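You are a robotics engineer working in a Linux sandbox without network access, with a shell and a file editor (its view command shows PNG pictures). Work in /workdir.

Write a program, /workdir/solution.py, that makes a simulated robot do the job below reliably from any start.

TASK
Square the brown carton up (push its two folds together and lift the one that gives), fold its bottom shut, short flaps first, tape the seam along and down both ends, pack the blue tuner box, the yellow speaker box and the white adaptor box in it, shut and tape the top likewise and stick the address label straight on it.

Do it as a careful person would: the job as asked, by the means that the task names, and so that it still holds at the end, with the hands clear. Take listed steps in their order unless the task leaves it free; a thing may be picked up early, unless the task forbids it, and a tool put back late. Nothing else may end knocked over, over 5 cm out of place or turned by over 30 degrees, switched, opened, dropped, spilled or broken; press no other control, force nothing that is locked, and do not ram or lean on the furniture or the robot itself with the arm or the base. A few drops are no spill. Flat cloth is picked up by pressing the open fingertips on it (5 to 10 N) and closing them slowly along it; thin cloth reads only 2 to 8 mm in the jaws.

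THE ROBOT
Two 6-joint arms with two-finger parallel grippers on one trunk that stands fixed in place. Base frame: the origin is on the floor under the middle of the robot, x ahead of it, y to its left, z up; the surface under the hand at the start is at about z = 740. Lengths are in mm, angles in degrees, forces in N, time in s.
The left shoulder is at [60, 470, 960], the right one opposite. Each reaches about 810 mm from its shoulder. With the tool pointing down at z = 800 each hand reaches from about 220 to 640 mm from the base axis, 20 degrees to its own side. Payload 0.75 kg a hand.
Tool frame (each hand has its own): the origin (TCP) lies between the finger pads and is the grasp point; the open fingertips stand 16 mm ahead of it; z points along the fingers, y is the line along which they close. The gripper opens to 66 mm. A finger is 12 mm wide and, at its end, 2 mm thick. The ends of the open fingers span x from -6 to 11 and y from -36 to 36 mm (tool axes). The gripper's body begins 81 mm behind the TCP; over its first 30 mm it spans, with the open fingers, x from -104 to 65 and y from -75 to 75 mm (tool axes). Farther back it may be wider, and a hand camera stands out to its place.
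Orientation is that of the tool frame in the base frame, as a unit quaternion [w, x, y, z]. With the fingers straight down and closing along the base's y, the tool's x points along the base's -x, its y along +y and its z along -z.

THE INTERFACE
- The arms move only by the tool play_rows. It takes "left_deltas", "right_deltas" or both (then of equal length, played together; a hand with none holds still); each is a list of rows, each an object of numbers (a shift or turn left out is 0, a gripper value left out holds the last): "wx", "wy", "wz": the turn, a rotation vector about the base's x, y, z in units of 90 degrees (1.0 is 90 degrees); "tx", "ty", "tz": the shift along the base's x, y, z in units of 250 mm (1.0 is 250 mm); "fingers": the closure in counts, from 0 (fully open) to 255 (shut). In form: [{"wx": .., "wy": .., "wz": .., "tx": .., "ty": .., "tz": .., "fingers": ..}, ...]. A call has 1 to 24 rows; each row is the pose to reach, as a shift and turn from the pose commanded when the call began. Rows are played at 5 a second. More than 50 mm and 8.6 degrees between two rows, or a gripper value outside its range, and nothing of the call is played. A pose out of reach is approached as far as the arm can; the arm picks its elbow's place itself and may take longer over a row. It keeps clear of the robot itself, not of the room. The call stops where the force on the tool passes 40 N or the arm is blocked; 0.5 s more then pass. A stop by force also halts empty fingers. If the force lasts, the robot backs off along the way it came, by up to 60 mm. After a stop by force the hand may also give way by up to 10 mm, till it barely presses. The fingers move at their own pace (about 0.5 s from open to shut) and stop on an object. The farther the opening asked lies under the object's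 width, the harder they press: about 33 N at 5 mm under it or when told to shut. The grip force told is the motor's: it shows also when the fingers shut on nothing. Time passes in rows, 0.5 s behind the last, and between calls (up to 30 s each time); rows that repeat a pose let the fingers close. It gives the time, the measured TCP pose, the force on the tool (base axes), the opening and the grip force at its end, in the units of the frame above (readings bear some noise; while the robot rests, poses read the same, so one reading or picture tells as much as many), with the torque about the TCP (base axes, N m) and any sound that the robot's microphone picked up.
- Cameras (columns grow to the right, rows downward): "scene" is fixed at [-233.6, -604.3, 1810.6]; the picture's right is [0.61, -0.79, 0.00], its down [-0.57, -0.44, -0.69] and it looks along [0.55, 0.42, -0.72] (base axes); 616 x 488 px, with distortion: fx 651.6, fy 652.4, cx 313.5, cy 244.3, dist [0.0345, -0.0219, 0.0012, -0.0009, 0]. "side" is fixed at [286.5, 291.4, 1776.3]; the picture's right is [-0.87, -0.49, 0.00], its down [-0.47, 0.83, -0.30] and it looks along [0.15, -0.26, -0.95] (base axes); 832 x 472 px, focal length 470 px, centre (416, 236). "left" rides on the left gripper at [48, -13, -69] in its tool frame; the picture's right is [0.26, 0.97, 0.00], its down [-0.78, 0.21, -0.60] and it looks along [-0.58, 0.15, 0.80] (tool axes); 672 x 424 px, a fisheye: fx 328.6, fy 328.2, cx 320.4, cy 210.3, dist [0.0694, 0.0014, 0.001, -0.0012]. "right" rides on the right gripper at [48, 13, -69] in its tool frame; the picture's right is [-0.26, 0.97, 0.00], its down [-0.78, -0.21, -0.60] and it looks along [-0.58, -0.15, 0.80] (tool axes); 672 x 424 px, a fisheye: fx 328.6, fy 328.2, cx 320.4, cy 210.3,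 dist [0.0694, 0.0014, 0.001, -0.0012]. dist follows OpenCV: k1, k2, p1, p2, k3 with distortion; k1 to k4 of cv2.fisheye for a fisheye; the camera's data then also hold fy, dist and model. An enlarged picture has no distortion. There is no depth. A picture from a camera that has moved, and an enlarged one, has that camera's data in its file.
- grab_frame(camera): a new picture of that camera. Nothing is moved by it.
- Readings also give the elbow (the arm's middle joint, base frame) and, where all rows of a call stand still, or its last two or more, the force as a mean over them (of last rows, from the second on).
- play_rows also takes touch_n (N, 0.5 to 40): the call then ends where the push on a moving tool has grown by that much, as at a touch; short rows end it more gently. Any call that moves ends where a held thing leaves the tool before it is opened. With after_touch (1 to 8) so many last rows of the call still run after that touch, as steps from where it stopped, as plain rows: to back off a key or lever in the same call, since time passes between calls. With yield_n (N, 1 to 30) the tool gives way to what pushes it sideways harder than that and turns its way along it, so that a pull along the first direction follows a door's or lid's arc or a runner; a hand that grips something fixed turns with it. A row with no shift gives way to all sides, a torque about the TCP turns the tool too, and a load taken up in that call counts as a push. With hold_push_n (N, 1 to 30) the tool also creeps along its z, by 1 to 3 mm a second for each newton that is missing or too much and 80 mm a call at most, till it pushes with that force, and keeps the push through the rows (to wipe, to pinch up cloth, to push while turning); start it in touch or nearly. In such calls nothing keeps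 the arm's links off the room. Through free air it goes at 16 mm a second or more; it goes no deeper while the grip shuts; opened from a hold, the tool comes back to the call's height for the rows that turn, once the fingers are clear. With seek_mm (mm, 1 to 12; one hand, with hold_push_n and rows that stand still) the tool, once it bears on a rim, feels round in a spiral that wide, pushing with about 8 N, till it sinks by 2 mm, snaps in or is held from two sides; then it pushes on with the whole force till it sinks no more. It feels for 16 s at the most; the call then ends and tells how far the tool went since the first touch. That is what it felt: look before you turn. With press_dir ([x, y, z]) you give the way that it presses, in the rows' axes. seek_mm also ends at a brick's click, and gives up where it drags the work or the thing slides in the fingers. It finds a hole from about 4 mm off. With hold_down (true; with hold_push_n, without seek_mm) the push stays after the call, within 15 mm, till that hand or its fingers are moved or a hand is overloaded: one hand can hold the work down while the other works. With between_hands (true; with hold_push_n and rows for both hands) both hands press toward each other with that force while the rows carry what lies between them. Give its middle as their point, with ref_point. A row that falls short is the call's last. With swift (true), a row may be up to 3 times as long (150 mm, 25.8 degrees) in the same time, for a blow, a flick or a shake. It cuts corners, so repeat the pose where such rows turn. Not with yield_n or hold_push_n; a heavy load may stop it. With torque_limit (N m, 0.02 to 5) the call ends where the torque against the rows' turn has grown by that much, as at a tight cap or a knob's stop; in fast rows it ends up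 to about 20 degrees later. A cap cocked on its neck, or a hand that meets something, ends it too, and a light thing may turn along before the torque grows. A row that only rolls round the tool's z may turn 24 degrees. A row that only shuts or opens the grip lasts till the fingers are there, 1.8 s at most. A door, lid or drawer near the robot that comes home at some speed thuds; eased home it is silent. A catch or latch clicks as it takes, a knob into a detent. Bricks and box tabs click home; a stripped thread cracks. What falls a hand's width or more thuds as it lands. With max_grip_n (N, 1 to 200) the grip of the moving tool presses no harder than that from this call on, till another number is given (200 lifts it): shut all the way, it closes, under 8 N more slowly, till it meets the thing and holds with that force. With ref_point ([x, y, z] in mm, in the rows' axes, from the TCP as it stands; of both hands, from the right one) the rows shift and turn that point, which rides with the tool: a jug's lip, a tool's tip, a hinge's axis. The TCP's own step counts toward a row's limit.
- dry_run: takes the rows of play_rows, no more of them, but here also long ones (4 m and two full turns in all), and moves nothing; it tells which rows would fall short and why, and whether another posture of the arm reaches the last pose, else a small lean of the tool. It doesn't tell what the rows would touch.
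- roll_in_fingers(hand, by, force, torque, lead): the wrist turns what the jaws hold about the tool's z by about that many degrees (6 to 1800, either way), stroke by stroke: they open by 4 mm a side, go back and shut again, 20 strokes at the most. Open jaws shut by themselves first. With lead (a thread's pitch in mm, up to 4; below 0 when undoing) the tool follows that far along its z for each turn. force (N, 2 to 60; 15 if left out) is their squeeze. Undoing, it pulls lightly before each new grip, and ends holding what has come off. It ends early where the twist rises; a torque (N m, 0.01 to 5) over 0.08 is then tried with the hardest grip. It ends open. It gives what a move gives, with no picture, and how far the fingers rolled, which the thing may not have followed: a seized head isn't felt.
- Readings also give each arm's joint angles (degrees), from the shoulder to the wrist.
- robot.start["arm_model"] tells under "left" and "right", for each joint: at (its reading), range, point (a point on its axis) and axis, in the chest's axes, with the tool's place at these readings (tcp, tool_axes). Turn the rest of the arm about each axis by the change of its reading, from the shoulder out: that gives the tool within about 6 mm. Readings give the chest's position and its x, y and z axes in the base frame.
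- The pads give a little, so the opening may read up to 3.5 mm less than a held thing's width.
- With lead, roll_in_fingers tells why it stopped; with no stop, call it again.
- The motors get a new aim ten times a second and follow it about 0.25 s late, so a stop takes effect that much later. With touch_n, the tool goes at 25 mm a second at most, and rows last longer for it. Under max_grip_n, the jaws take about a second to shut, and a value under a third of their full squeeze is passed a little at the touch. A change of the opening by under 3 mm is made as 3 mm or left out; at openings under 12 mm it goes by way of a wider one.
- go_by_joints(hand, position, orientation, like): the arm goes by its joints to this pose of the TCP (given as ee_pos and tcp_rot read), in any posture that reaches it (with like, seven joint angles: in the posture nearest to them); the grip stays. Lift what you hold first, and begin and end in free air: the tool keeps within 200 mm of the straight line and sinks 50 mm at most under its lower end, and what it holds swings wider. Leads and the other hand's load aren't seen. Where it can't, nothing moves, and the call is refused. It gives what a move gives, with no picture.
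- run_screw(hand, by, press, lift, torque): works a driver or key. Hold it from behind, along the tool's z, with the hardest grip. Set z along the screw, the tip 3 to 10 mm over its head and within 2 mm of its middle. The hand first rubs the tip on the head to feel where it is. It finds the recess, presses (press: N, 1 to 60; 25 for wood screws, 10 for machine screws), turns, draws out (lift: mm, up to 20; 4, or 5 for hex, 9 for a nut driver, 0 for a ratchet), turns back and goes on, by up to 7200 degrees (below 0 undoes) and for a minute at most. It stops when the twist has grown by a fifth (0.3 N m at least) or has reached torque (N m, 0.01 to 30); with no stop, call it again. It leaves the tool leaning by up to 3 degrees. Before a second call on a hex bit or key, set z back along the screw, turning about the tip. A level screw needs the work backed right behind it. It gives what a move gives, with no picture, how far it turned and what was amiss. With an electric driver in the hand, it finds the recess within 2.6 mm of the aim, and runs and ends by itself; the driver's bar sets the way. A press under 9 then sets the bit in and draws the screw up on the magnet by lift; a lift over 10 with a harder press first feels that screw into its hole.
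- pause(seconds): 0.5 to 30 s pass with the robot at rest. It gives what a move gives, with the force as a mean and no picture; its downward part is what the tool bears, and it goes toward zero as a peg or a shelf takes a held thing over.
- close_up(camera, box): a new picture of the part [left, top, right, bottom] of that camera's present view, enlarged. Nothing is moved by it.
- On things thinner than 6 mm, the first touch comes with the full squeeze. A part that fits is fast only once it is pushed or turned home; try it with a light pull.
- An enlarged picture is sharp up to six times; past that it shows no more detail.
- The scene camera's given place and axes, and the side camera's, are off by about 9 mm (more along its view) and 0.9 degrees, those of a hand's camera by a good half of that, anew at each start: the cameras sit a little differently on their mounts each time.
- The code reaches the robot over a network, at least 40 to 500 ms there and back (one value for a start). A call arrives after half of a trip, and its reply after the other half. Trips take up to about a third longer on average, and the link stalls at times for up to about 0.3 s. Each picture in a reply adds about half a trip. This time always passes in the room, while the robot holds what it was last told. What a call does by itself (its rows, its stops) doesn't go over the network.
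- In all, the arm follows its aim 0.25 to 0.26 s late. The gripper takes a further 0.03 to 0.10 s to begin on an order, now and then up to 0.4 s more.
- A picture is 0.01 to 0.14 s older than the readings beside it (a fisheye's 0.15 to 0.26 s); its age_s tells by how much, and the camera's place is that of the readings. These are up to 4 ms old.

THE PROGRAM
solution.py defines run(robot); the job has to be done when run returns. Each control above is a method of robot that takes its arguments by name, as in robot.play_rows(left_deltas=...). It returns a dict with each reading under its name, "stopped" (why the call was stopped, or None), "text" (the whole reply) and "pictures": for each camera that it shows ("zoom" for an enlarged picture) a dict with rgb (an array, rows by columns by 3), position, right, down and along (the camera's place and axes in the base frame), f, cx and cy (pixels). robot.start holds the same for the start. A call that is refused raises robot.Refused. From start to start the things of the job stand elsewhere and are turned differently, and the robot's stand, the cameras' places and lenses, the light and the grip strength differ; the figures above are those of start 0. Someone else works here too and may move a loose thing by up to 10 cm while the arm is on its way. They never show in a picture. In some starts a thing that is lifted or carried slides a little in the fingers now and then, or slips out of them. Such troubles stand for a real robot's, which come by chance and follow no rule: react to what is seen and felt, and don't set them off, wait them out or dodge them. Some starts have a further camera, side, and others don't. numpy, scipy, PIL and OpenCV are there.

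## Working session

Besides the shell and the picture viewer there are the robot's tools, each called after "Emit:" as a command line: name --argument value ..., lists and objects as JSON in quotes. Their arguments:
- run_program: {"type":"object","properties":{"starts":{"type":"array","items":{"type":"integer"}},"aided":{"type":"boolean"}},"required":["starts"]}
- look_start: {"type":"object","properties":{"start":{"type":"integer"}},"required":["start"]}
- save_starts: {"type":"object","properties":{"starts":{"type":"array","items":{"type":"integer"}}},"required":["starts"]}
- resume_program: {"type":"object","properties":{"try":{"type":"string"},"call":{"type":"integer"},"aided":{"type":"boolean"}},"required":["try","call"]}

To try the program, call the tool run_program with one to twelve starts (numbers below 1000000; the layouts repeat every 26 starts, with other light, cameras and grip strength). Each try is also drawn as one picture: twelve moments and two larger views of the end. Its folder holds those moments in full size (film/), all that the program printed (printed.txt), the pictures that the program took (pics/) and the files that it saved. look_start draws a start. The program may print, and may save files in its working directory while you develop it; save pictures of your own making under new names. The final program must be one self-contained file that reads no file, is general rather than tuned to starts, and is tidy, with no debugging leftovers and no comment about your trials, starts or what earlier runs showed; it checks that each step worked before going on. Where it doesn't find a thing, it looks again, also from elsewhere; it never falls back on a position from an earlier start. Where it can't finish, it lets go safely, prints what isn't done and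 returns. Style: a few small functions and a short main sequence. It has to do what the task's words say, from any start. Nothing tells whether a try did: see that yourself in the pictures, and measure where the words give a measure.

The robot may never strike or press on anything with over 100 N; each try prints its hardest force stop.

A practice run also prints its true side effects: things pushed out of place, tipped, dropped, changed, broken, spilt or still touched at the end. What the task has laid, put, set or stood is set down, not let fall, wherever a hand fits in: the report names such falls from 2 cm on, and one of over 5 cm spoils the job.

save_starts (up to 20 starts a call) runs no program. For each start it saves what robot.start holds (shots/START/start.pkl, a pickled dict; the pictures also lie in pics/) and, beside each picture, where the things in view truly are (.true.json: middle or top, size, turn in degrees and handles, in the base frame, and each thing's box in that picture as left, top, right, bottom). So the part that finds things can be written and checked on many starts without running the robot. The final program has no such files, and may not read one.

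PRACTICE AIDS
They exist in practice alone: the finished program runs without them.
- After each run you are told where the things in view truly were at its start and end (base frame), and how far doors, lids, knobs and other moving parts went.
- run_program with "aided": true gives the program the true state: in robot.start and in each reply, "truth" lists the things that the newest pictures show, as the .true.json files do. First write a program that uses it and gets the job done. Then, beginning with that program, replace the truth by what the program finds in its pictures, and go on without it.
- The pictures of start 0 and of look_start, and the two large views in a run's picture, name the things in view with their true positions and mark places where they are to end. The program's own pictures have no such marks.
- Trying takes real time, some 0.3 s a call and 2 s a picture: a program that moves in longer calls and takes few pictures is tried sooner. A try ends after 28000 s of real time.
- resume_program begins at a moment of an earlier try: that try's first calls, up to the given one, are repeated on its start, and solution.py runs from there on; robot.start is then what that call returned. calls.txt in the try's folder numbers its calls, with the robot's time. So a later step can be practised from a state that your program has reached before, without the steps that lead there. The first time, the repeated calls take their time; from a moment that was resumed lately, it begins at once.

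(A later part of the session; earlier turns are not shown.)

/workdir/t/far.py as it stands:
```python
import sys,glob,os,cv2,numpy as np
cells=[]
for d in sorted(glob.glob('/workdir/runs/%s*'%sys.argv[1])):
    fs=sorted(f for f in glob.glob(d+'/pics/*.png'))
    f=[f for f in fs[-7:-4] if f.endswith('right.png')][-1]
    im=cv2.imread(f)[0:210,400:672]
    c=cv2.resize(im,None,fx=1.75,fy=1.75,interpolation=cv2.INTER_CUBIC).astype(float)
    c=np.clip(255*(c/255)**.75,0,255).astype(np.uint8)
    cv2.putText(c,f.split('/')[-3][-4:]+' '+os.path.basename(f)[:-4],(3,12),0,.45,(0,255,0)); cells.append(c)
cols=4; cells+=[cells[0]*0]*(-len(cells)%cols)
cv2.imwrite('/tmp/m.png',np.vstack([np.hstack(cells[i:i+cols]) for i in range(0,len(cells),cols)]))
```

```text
truly, at the start (base frame, mm): brown carton middle [458.0, -9.0, 743.0], turned -92.0 degrees; blue tuner box middle [468.0, 311.0, 768.0], turned 90.0 degrees; brown carton inside top [413.0, -7.0, 829.0], turned -92.0 degrees; yellow speaker box middle [563.0, 305.0, 766.0], turned 87.0 degrees; white adaptor box middle [663.0, 298.0, 772.0], turned 83.0 degrees; address label middle [537.0, -365.0, 823.0], turned -90.0 degrees; brown carton back bottom flap middle [357.0, -175.0, 753.0], turned to 0.0 degrees (shut 90.0, open 0.0); brown carton front bottom flap middle [364.0, -6.0, 742.0], turned to -0.1 degrees (shut 90.0, open 0.0); brown carton left bottom flap middle [369.0, 29.0, 749.0], turned to 0.1 degrees (shut 90.0, open 0.0); brown carton back wall middle [451.0, -179.0, 753.0], turned to 178.0 degrees (shut 90.0, open 0.0); brown carton left wall middle [459.0, 26.0, 749.0], turned to 2.0 degrees (shut 90.0, open 0.0); brown carton back top flap middle [545.0, -183.0, 753.0], turned to 0.0 degrees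 (shut 90.0, open 0.0); brown carton front top flap middle [551.0, -13.0, 742.0], turned to -0.1 degrees (shut 90.0, open 0.0); brown carton left top flap middle [549.0, 22.0, 749.0], turned to 0.1 degrees (shut 90.0, open 0.0); label feeder middle [563.0, -365.0, 785.0], turned -90.0 degrees
truly, at the end (base frame, mm): brown carton middle [450.0, 38.0, 792.0], turned -33.0 degrees; blue tuner box middle [358.0, -4.0, 767.0], turned 56.0 degrees; brown carton inside top [403.0, -34.0, 748.0], turned -33.0 degrees; yellow speaker box middle [347.0, 1.0, 805.0], turned 53.0 degrees; white adaptor box middle [412.0, -39.0, 767.0], turned -121.0 degrees; address label middle [373.0, -75.0, 845.0], turned 58.0 degrees; brown carton left top flap middle [341.0, 8.0, 839.0], turned to 89.9 degrees (shut 90.0, open 0.0); brown carton front top flap middle [427.0, 2.0, 843.0], turned to 90.2 degrees (shut 90.0, open 0.0); brown carton back top flap middle [385.0, -75.0, 843.0], turned to 90.2 degrees (shut 90.0, open 0.0); brown carton left wall middle [303.0, 30.0, 792.0], turned to 87.8 degrees (shut 90.0, open 0.0); brown carton right top flap middle [471.0, -80.0, 839.0], turned to 89.9 degrees (shut 90.0, open 0.0); brown carton back wall middle [362.0, -111.0, 792.0], turned to 92.2 degrees (shut 90.0, open 0.0); brown carton left bottom flap middle [341.0, 8.0, 745.0], turned to 89.7 degrees (shut 90.0, open 0.0); brown carton front bottom flap middle [427.0, 2.0, 742.0], turned to 90.0 degrees (shut 90.0, open 0.0)
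truly, parts that move: brown carton back bottom flap turns from 90 (shut) to 0 (open) degrees: 0 at the start, -9.6 to 90.4 on the way, 90 at the end; brown carton front bottom flap turns from 90 (shut) to 0 (open) degrees: -0.1 at the start, -2.7 to 90.4 on the way, 90 at the end; brown carton left bottom flap turns from 90 (shut) to 0 (open) degrees: 0.1 at the start, -0.2 to 161.7 on the way, 89.7 at the end; brown carton back wall turns from 90 (shut) to 0 (open) degrees: 178 at the start, 45 to 178 on the way, 92.2 at the end; brown carton left wall turns from 90 (shut) to 0 (open) degrees: 2 at the start, 2 to 135 on the way, 87.8 at the end; brown carton back top flap turns from 90 (shut) to 0 (open) degrees: 0 at the start, -2.6 to 90.3 on the way, 90.2 at the end; brown carton front top flap turns from 90 (shut) to 0 (open) degrees: -0.1 at the start, -1.7 to 90.3 on the way, 90.2 at the end; brown carton left top flap turns from 90 (shut) to 0 (open) degrees: 0.1 at the start, -1.1 to 97.1 on the way, 89.9 at the end
pack_box again: the white adaptor box has been moved
The carton is packed, taped and labelled.

start 1019: the program ran to its end; ended at 1380 s after 524 calls; force stops 0; side effects: none; picture: runs/088_start1019/film.png
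truly, at the start (base frame, mm): blue tuner box middle [480.0, 423.0, 768.0], turned 4.0 degrees; brown carton inside top [428.0, -32.0, 829.0], turned -101.0 degrees; yellow speaker box middle [482.0, 328.0, 766.0], turned 1.0 degrees; white adaptor box middle [483.0, 228.0, 772.0], turned -2.0 degrees; address label middle [597.0, -410.0, 823.0], turned -90.0 degrees; brown carton front bottom flap middle [380.0, -23.0, 742.0], turned to 0.1 degrees (shut 90.0, open 0.0); brown carton back bottom flap middle [346.0, -190.0, 753.0], turned to 0.0 degrees (shut 90.0, open 0.0); brown carton left bottom flap middle [390.0, 11.0, 749.0], turned to 0.1 degrees (shut 90.0, open 0.0); brown carton right bottom flap middle [343.0, -225.0, 746.0], turned to -0.0 degrees (shut 90.0, open 0.0); order board middle [482.0, 318.0, 744.0], turned 1.0 degrees; brown carton back wall middle [438.0, -208.0, 753.0], turned to 178.0 degrees (shut 90.0, open 0.0); brown carton left wall middle [478.0, -7.0, 749.0], turned to 2.0 degrees (shut 90.0, open 0.0); brown carton right wall middle [431.0, -243.0, 746.0], turned to 2.0 degrees (shut 90.0, open 0.0); brown carton left top flap middle [567.0, -25.0, 749.0], turned to 0.1 degrees (shut 90.0, open 0.0); brown carton front top flap middle [564.0, -60.0, 743.0], turned to -0.0 degrees (shut 90.0, open 0.0); brown carton back top flap middle [530.0, -226.0, 753.0], turned to -0.1 degrees (shut 90.0, open 0.0)
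truly, at the end (base frame, mm): brown carton middle [447.0, 32.0, 792.0], turned -35.0 degrees; blue tuner box middle [354.0, -11.0, 767.0], turned 52.0 degrees; brown carton inside top [397.0, -38.0, 748.0], turned -35.0 degrees; yellow speaker box middle [347.0, -5.0, 805.0], turned 52.0 degrees; white adaptor box middle [407.0, -45.0, 767.0], turned 57.0 degrees; address label middle [369.0, -78.0, 845.0], turned 56.0 degrees; brown carton left top flap middle [336.0, 6.0, 839.0], turned to 89.9 degrees (shut 90.0, open 0.0); brown carton front top flap middle [422.0, -3.0, 843.0], turned to 90.2 degrees (shut 90.0, open 0.0); brown carton back top flap middle [376.0, -78.0, 843.0], turned to 90.2 degrees (shut 90.0, open 0.0); brown carton left wall middle [300.0, 30.0, 792.0], turned to 87.8 degrees (shut 90.0, open 0.0); brown carton right top flap middle [462.0, -87.0, 839.0], turned to 89.9 degrees (shut 90.0, open 0.0); brown carton back wall middle [351.0, -113.0, 792.0], turned to 92.2 degrees (shut 90.0, open 0.0); brown carton left bottom flap middle [336.0, 6.0, 745.0], turned to 89.7 degrees (shut 90.0, open 0.0); brown carton front bottom flap middle [422.0, -3.0, 742.0], turned to 90.0 degrees (shut 90.0, open 0.0)
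truly, parts that move: brown carton front bottom flap turns from 90 (shut) to 0 (open) degrees: 0.1 at the start, -2.5 to 90.4 on the way, 90 at the end; brown carton back bottom flap turns from 90 (shut) to 0 (open) degrees: 0 at the start, -9.3 to 90.4 on the way, 90 at the end; brown carton left bottom flap turns from 90 (shut) to 0 (open) degrees: 0.1 at the start, -0.2 to 164.8 on the way, 89.7 at the end; brown carton right bottom flap turns from 90 (shut) to 0 (open) degrees: -0 at the start, -0 to 166.2 on the way, 89.9 at the end; brown carton back wall turns from 90 (shut) to 0 (open) degrees: 178 at the start, 45 to 178 on the way, 92.2 at the end; brown carton left wall turns from 90 (shut) to 0 (open) degrees: 2 at the start, 2 to 135 on the way, 87.8 at the end; brown carton right wall turns from 90 (shut) to 0 (open) degrees: 2 at the start, 2 to 135 on the way, 87.8 at the end; brown carton left top flap turns from 90 (shut) to 0 (open) degrees: 0.1 at the start, -1.3 to 98.4 on the way, 89.9 at the end
The carton is packed, taped and labelled.

start 1020: the program ran to its end; ended at 1265 s after 522 calls; force stops 0; side effects: none; picture: runs/088_start1020/film.png
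truly, at the start (base frame, mm): brown carton middle [454.0, 101.0, 743.0], turned -84.0 degrees; blue tuner box middle [652.0, 377.0, 768.0], turned -87.0 degrees; brown carton inside top [410.0, 97.0, 829.0], turned -84.0 degrees; yellow speaker box middle [557.0, 377.0, 766.0], turned -90.0 degrees; white adaptor box middle [457.0, 378.0, 772.0], turned -93.0 degrees; address label middle [528.0, -251.0, 823.0], turned -89.0 degrees; brown carton back bottom flap middle [377.0, -77.0, 754.0], turned to 0.0 degrees (shut 90.0, open 0.0); brown carton back wall middle [470.0, -68.0, 753.0], turned to 178.0 degrees (shut 90.0, open 0.0); brown carton front bottom flap middle [361.0, 92.0, 743.0], turned to -0.0 degrees (shut 90.0, open 0.0); brown carton left bottom flap middle [361.0, 127.0, 749.0], turned to 0.1 degrees (shut 90.0, open 0.0); order board middle [547.0, 377.0, 744.0], turned -90.0 degrees; brown carton back top flap middle [564.0, -59.0, 753.0], turned to 0.0 degrees (shut 90.0, open 0.0); brown carton left wall middle [451.0, 136.0, 749.0], turned to 2.0 degrees (shut 90.0, open 0.0); label feeder middle [554.0, -250.0, 785.0], turned -89.0 degrees; brown carton front top flap middle [547.0, 110.0, 742.0], turned to 0.1 degrees (shut 90.0, open 0.0); brown carton left top flap middle [540.0, 144.0, 749.0], turned to 0.1 degrees (shut 90.0, open 0.0)
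truly, at the end (base frame, mm): brown carton middle [453.0, 43.0, 792.0], turned -34.0 degrees; blue tuner box middle [361.0, 2.0, 767.0], turned 58.0 degrees; brown carton inside top [404.0, -29.0, 748.0], turned -34.0 degrees; yellow speaker box middle [350.0, 9.0, 805.0], turned -124.0 degrees; white adaptor box middle [414.0, -36.0, 767.0], turned -122.0 degrees; address label middle [376.0, -64.0, 845.0], turned 55.0 degrees; brown carton left top flap middle [342.0, 15.0, 839.0], turned to 89.9 degrees (shut 90.0, open 0.0); brown carton back top flap middle [385.0, -68.0, 843.0], turned to 90.2 degrees (shut 90.0, open 0.0); brown carton front top flap middle [428.0, 8.0, 843.0], turned to 90.2 degrees (shut 90.0, open 0.0); brown carton left wall middle [306.0, 38.0, 792.0], turned to 87.8 degrees (shut 90.0, open 0.0); brown carton back wall middle [361.0, -104.0, 792.0], turned to 92.2 degrees (shut 90.0, open 0.0); brown carton right top flap middle [471.0, -76.0, 839.0], turned to 89.9 degrees (shut 90.0, open 0.0); brown carton left bottom flap middle [342.0, 15.0, 745.0], turned to 89.7 degrees (shut 90.0, open 0.0); brown carton right wall middle [508.0, -99.0, 792.0], turned to 87.8 degrees (shut 90.0, open 0.0); red tape gun middle [454.0, -380.0, 777.0], turned 1.0 degrees; packing board middle [460.0, -308.0, 744.0], turned -88.0 degrees
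truly, parts that move: brown carton back bottom flap turns from 90 (shut) to 0 (open) degrees: 0 at the start, -9 to 90.3 on the way, 90 at the end; brown carton back wall turns from 90 (shut) to 0 (open) degrees: 178 at the start, 45 to 178 on the way, 92.2 at the end; brown carton front bottom flap turns from 90 (shut) to 0 (open) degrees: -0 at the start, -2.6 to 90.4 on the way, 90 at the end; brown carton left bottom flap turns from 90 (shut) to 0 (open) degrees: 0.1 at the start, 0.1 to 165.4 on the way, 89.7 at the end; brown carton back top flap turns from 90 (shut) to 0 (open) degrees: 0 at the start, -1.6 to 90.3 on the way, 90.2 at the end; brown carton left wall turns from 90 (shut) to 0 (open) degrees: 2 at the start, 2 to 135 on the way, 87.8 at the end; brown carton front top flap turns from 90 (shut) to 0 (open) degrees: 0.1 at the start, -1.6 to 90.3 on the way, 90.2 at the end; brown carton left top flap turns from 90 (shut) to 0 (open) degrees: 0.1 at the start, -1.1 to 101.4 on the way, 89.9 at the end
The carton is packed, taped and labelled.

start 1021: the program ran to its end; ended at 1382 s after 525 calls; force stops 0; side effects: none; picture: runs/088_start1021/film.png
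truly, at the start (base frame, mm): blue tuner box middle [547.0, 318.0, 768.0], turned -86.0 degrees; brown carton inside top [346.0, 70.0, 829.0], turned -90.0 degrees; yellow speaker box middle [452.0, 317.0, 766.0], turned -89.0 degrees; white adaptor box middle [352.0, 316.0, 772.0], turned -92.0 degrees; address label middle [513.0, -354.0, 823.0], turned -95.0 degrees; brown carton back wall middle [391.0, -100.0, 752.0], turned to 178.0 degrees (shut 90.0, open 0.0); brown carton back bottom flap middle [298.0, -100.0, 752.0], turned to 0.1 degrees (shut 90.0, open 0.0); brown carton right wall middle [392.0, -135.0, 745.0], turned to 2.0 degrees (shut 90.0, open 0.0); brown carton right bottom flap middle [302.0, -136.0, 745.0], turned to -0.1 degrees (shut 90.0, open 0.0); brown carton back top flap middle [485.0, -99.0, 752.0], turned to 0.1 degrees (shut 90.0, open 0.0); brown carton front bottom flap middle [297.0, 69.0, 742.0], turned to -0.0 degrees (shut 90.0, open 0.0); brown carton right top flap middle [482.0, -135.0, 745.0], turned to -0.1 degrees (shut 90.0, open 0.0); brown carton left wall middle [390.0, 105.0, 749.0], turned to 2.0 degrees (shut 90.0, open 0.0); brown carton left bottom flap middle [300.0, 105.0, 749.0], turned to 0.1 degrees (shut 90.0, open 0.0); brown carton front top flap middle [484.0, 70.0, 742.0], turned to -0.0 degrees (shut 90.0, open 0.0); brown carton left top flap middle [480.0, 106.0, 749.0], turned to 0.1 degrees (shut 90.0, open 0.0)
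truly, at the end (base frame, mm): brown carton middle [447.0, 44.0, 792.0], turned -33.0 degrees; blue tuner box middle [357.0, -3.0, 767.0], turned 60.0 degrees; yellow speaker box middle [347.0, 5.0, 805.0], turned 58.0 degrees; white adaptor box middle [410.0, -34.0, 767.0], turned -121.0 degrees; address label middle [372.0, -72.0, 845.0], turned 58.0 degrees; brown carton left top flap middle [337.0, 14.0, 839.0], turned to 89.9 degrees (shut 90.0, open 0.0); brown carton front top flap middle [424.0, 8.0, 843.0], turned to 90.2 degrees (shut 90.0, open 0.0); brown carton back top flap middle [381.0, -68.0, 843.0], turned to 90.2 degrees (shut 90.0, open 0.0); brown carton left wall middle [300.0, 37.0, 792.0], turned to 87.8 degrees (shut 90.0, open 0.0); brown carton back wall middle [357.0, -104.0, 792.0], turned to 92.2 degrees (shut 90.0, open 0.0); brown carton right top flap middle [467.0, -75.0, 839.0], turned to 89.9 degrees (shut 90.0, open 0.0); brown carton left bottom flap middle [337.0, 14.0, 745.0], turned to 89.7 degrees (shut 90.0, open 0.0)
truly, parts that move: brown carton back wall turns from 90 (shut) to 0 (open) degrees: 178 at the start, 45 to 178 on the way, 92.2 at the end; brown carton back bottom flap turns from 90 (shut) to 0 (open) degrees: 0.1 at the start, -10.9 to 90.4 on the way, 90 at the end; brown carton right wall turns from 90 (shut) to 0 (open) degrees: 2 at the start, 2 to 135 on the way, 87.8 at the end; brown carton right bottom flap turns from 90 (shut) to 0 (open) degrees: -0.1 at the start, -0.1 to 163.1 on the way, 89.8 at the end; brown carton back top flap turns from 90 (shut) to 0 (open) degrees: 0.1 at the start, -1.7 to 90.3 on the way, 90.2 at the end; brown carton front bottom flap turns from 90 (shut) to 0 (open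) degrees: -0 at the start, -2.7 to 90.4 on the way, 90 at the end; brown carton right top flap turns from 90 (shut) to 0 (open) degrees: -0.1 at the start, -0.1 to 161.7 on the way, 89.9 at the end; brown carton left wall turns from 90 (shut) to 0 (open) degrees: 2 at the start, 2 to 135 on the way, 87.8 at the end
The carton is packed, taped and labelled.

start 1022: the program ran to its end; ended at 1376 s after 558 calls; force stops 0; side effects: none; picture: runs/088_start1022/film.png
truly, at the start (base frame, mm): brown carton middle [419.0, 97.0, 743.0], turned -96.0 degrees; blue tuner box middle [414.0, 551.0, 768.0], turned 14.0 degrees; brown carton inside top [375.0, 103.0, 830.0], turned -96.0 degrees; yellow speaker box middle [431.0, 458.0, 766.0], turned 11.0 degrees; white adaptor box middle [450.0, 359.0, 772.0], turned 7.0 degrees; address label middle [558.0, -256.0, 823.0], turned -98.0 degrees; brown carton back bottom flap middle [308.0, -62.0, 754.0], turned to 0.0 degrees (shut 90.0, open 0.0); brown carton back wall middle [402.0, -72.0, 754.0], turned to 178.0 degrees (shut 90.0, open 0.0); brown carton front bottom flap middle [325.0, 107.0, 743.0], turned to -0.1 degrees (shut 90.0, open 0.0); order board middle [433.0, 448.0, 744.0], turned 10.0 degrees; brown carton left bottom flap middle [333.0, 141.0, 749.0], turned to 0.1 degrees (shut 90.0, open 0.0); brown carton left wall middle [422.0, 132.0, 749.0], turned to 2.0 degrees (shut 90.0, open 0.0); brown carton back top flap middle [495.0, -81.0, 754.0], turned to 0.0 degrees (shut 90.0, open 0.0); brown carton front top flap middle [512.0, 88.0, 743.0], turned to 0.1 degrees (shut 90.0, open 0.0); brown carton left top flap middle [512.0, 123.0, 749.0], turned to 0.1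 degrees (shut 90.0, open 0.0)
truly, at the end (base frame, mm): brown carton middle [449.0, 64.0, 793.0], turned -32.0 degrees; blue tuner box middle [359.0, 20.0, 767.0], turned 58.0 degrees; brown carton inside top [402.0, -9.0, 748.0], turned -32.0 degrees; yellow speaker box middle [350.0, 26.0, 805.0], turned 59.0 degrees; white adaptor box middle [412.0, -17.0, 768.0], turned 60.0 degrees; address label middle [379.0, -45.0, 845.0], turned 58.0 degrees; brown carton left top flap middle [339.0, 32.0, 839.0], turned to 89.9 degrees (shut 90.0, open 0.0); brown carton front top flap middle [425.0, 28.0, 843.0], turned to 90.2 degrees (shut 90.0, open 0.0); brown carton back top flap middle [385.0, -50.0, 843.0], turned to 90.2 degrees (shut 90.0, open 0.0); brown carton left wall middle [302.0, 54.0, 793.0], turned to 87.7 degrees (shut 90.0, open 0.0); brown carton back wall middle [362.0, -86.0, 792.0], turned to 92.3 degrees (shut 90.0, open 0.0); brown carton right top flap middle [471.0, -54.0, 839.0], turned to 90.1 degrees (shut 90.0, open 0.0); brown carton left bottom flap middle [339.0, 32.0, 746.0], turned to 89.7 degrees (shut 90.0, open 0.0)
truly, parts that move: brown carton back bottom flap turns from 90 (shut) to 0 (open) degrees: 0 at the start, -9.1 to 90.4 on the way, 89.8 at the end; brown carton back wall turns from 90 (shut) to 0 (open) degrees: 178 at the start, 45 to 178 on the way, 92.3 at the end; brown carton front bottom flap turns from 90 (shut) to 0 (open) degrees: -0.1 at the start, -2.7 to 90.3 on the way, 89.8 at the end; brown carton left bottom flap turns from 90 (shut) to 0 (open) degrees: 0.1 at the start, 0.1 to 163.2 on the way, 89.7 at the end; brown carton left wall turns from 90 (shut) to 0 (open) degrees: 2 at the start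, 2 to 135 on the way, 87.7 at the end; brown carton back top flap turns from 90 (shut) to 0 (open) degrees: 0 at the start, -1.6 to 90.3 on the way, 90.2 at the end; brown carton front top flap turns from 90 (shut) to 0 (open) degrees: 0.1 at the start, -0 to 90.3 on the way, 90.2 at the end; brown carton left top flap turns from 90 (shut) to 0 (open) degrees: 0.1 at the start, -1.1 to 101.2 on the way, 89.9 at the end
run_tape again: stopped in row 6 (right hand): the held thing left the tool; the commanded pose is now the measured one
The carton is packed, taped and labelled.

start 1023: the program ran to its end; ended at 1327 s after 554 calls; force stops 0; side effects: none; picture: runs/088_start1023/film.png
truly, at the start (base frame, mm): blue tuner box middle [646.0, 381.0, 768.0], turned -87.0 degrees; brown carton inside top [444.0, 93.0, 830.0], turned -104.0 degrees; yellow speaker box middle [551.0, 382.0, 766.0], turned -90.0 degrees; white adaptor box middle [451.0, 383.0, 772.0], turned -94.0 degrees; address label middle [597.0, -250.0, 823.0], turned -97.0 degrees; brown carton back bottom flap middle [356.0, -61.0, 755.0], turned to 0.0 degrees (shut 90.0, open 0.0); brown carton right bottom flap middle [351.0, -96.0, 748.0], turned to -0.0 degrees (shut 90.0, open 0.0); brown carton back wall middle [447.0, -83.0, 755.0], turned to 178.0 degrees (shut 90.0, open 0.0); brown carton right wall middle [439.0, -118.0, 748.0], turned to 2.0 degrees (shut 90.0, open 0.0); brown carton left bottom flap middle [408.0, 137.0, 750.0], turned to 0.1 degrees (shut 90.0, open 0.0); order board middle [541.0, 382.0, 744.0], turned -91.0 degrees; brown carton front bottom flap middle [396.0, 104.0, 743.0], turned to -0.1 degrees (shut 90.0, open 0.0);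 brown carton left wall middle [495.0, 116.0, 750.0], turned to 2.0 degrees (shut 90.0, open 0.0); brown carton back top flap middle [538.0, -105.0, 755.0], turned to 0.0 degrees (shut 90.0, open 0.0); brown carton right top flap middle [526.0, -139.0, 748.0], turned to 0.3 degrees (shut 90.0, open 0.0); brown carton left top flap middle [583.0, 95.0, 750.0], turned to 0.0 degrees (shut 90.0, open 0.0)
truly, at the end (base frame, mm): brown carton middle [432.0, 76.0, 792.0], turned -29.0 degrees; blue tuner box middle [341.0, 43.0, 767.0], turned 68.0 degrees; brown carton inside top [391.0, 0.0, 748.0], turned -29.0 degrees; yellow speaker box middle [322.0, 53.0, 805.0], turned -107.0 degrees; white adaptor box middle [396.0, 2.0, 767.0], turned -109.0 degrees; address label middle [368.0, -40.0, 845.0], turned 61.0 degrees; brown carton left top flap middle [325.0, 38.0, 839.0], turned to 89.9 degrees (shut 90.0, open 0.0); brown carton front top flap middle [412.0, 38.0, 843.0], turned to 90.2 degrees (shut 90.0, open 0.0); brown carton back top flap middle [375.0, -42.0, 843.0], turned to 90.2 degrees (shut 90.0, open 0.0); brown carton left wall middle [287.0, 57.0, 792.0], turned to 87.7 degrees (shut 90.0, open 0.0); brown carton back wall middle [354.0, -79.0, 792.0], turned to 92.3 degrees (shut 90.0, open 0.0); brown carton right top flap middle [462.0, -41.0, 839.0], turned to 90.4 degrees (shut 90.0, open 0.0); brown carton left bottom flap middle [325.0, 38.0, 745.0], turned to 89.7 degrees (shut 90.0, open 0.0)
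truly, parts that move: brown carton back bottom flap turns from 90 (shut) to 0 (open) degrees: 0 at the start, -10.3 to 90.4 on the way, 90 at the end; brown carton right bottom flap turns from 90 (shut) to 0 (open) degrees: -0 at the start, -0 to 165.3 on the way, 89.7 at the end; brown carton back wall turns from 90 (shut) to 0 (open) degrees: 178 at the start, 45 to 178 on the way, 92.3 at the end; brown carton right wall turns from 90 (shut) to 0 (open) degrees: 2 at the start, 2 to 135 on the way, 87.7 at the end; brown carton left bottom flap turns from 90 (shut) to 0 (open) degrees: 0.1 at the start, -0.2 to 163.2 on the way, 89.7 at the end; brown carton front bottom flap turns from 90 (shut) to 0 (open) degrees: -0.1 at the start, -2.7 to 90.3 on the way, 90 at the end; brown carton left wall turns from 90 (shut) to 0 (open) degrees: 2 at the start, 2 to 135 on the way, 87.7 at the end; brown carton back top flap turns from 90 (shut) to 0 (open) degrees: 0 at the start, -2.3 to 90.3 on the way, 90.2 at the end
The carton is packed, taped and labelled.
```

```bash
cd /workdir && python3 t/crops.py 088 bottom && cp /tmp/m.png /tmp/m1.png && python3 t/crops.py 088 top >/dev/null && cp /tmp/m.png /tmp/m2.png && python3 t/far.py 088 && cp /tmp/m.png /tmp/m3.png
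```

```text
088_start1012 [256, 519] ['269_left.png', '292_left.png', '293_right.png']
088_start1013 [261, 530] ['274_left.png', '297_left.png', '298_right.png']
088_start1014 [270, 561] ['283_left.png', '305_left.png', '306_right.png']
088_start1015 [264, 556] ['277_left.png', '300_left.png', '301_right.png']
088_start1016 [295, 580] ['307_left.png', '330_left.png', '331_right.png']
088_start1017 [269, 547] ['282_left.png', '305_left.png', '306_right.png']
088_start1018 [271, 557] ['284_left.png', '307_left.png', '308_right.png']
088_start1019 [270, 547] ['283_left.png', '306_left.png', '307_right.png']
088_start1020 [264, 543] ['277_left.png', '300_left.png', '301_right.png']
088_start1021 [268, 548] ['281_left.png', '303_left.png', '305_right.png']
088_start1022 [304, 581] ['317_left.png', '341_left.png', '342_right.png']
088_start1023 [281, 575] ['294_left.png', '317_left.png', '318_right.png']
```

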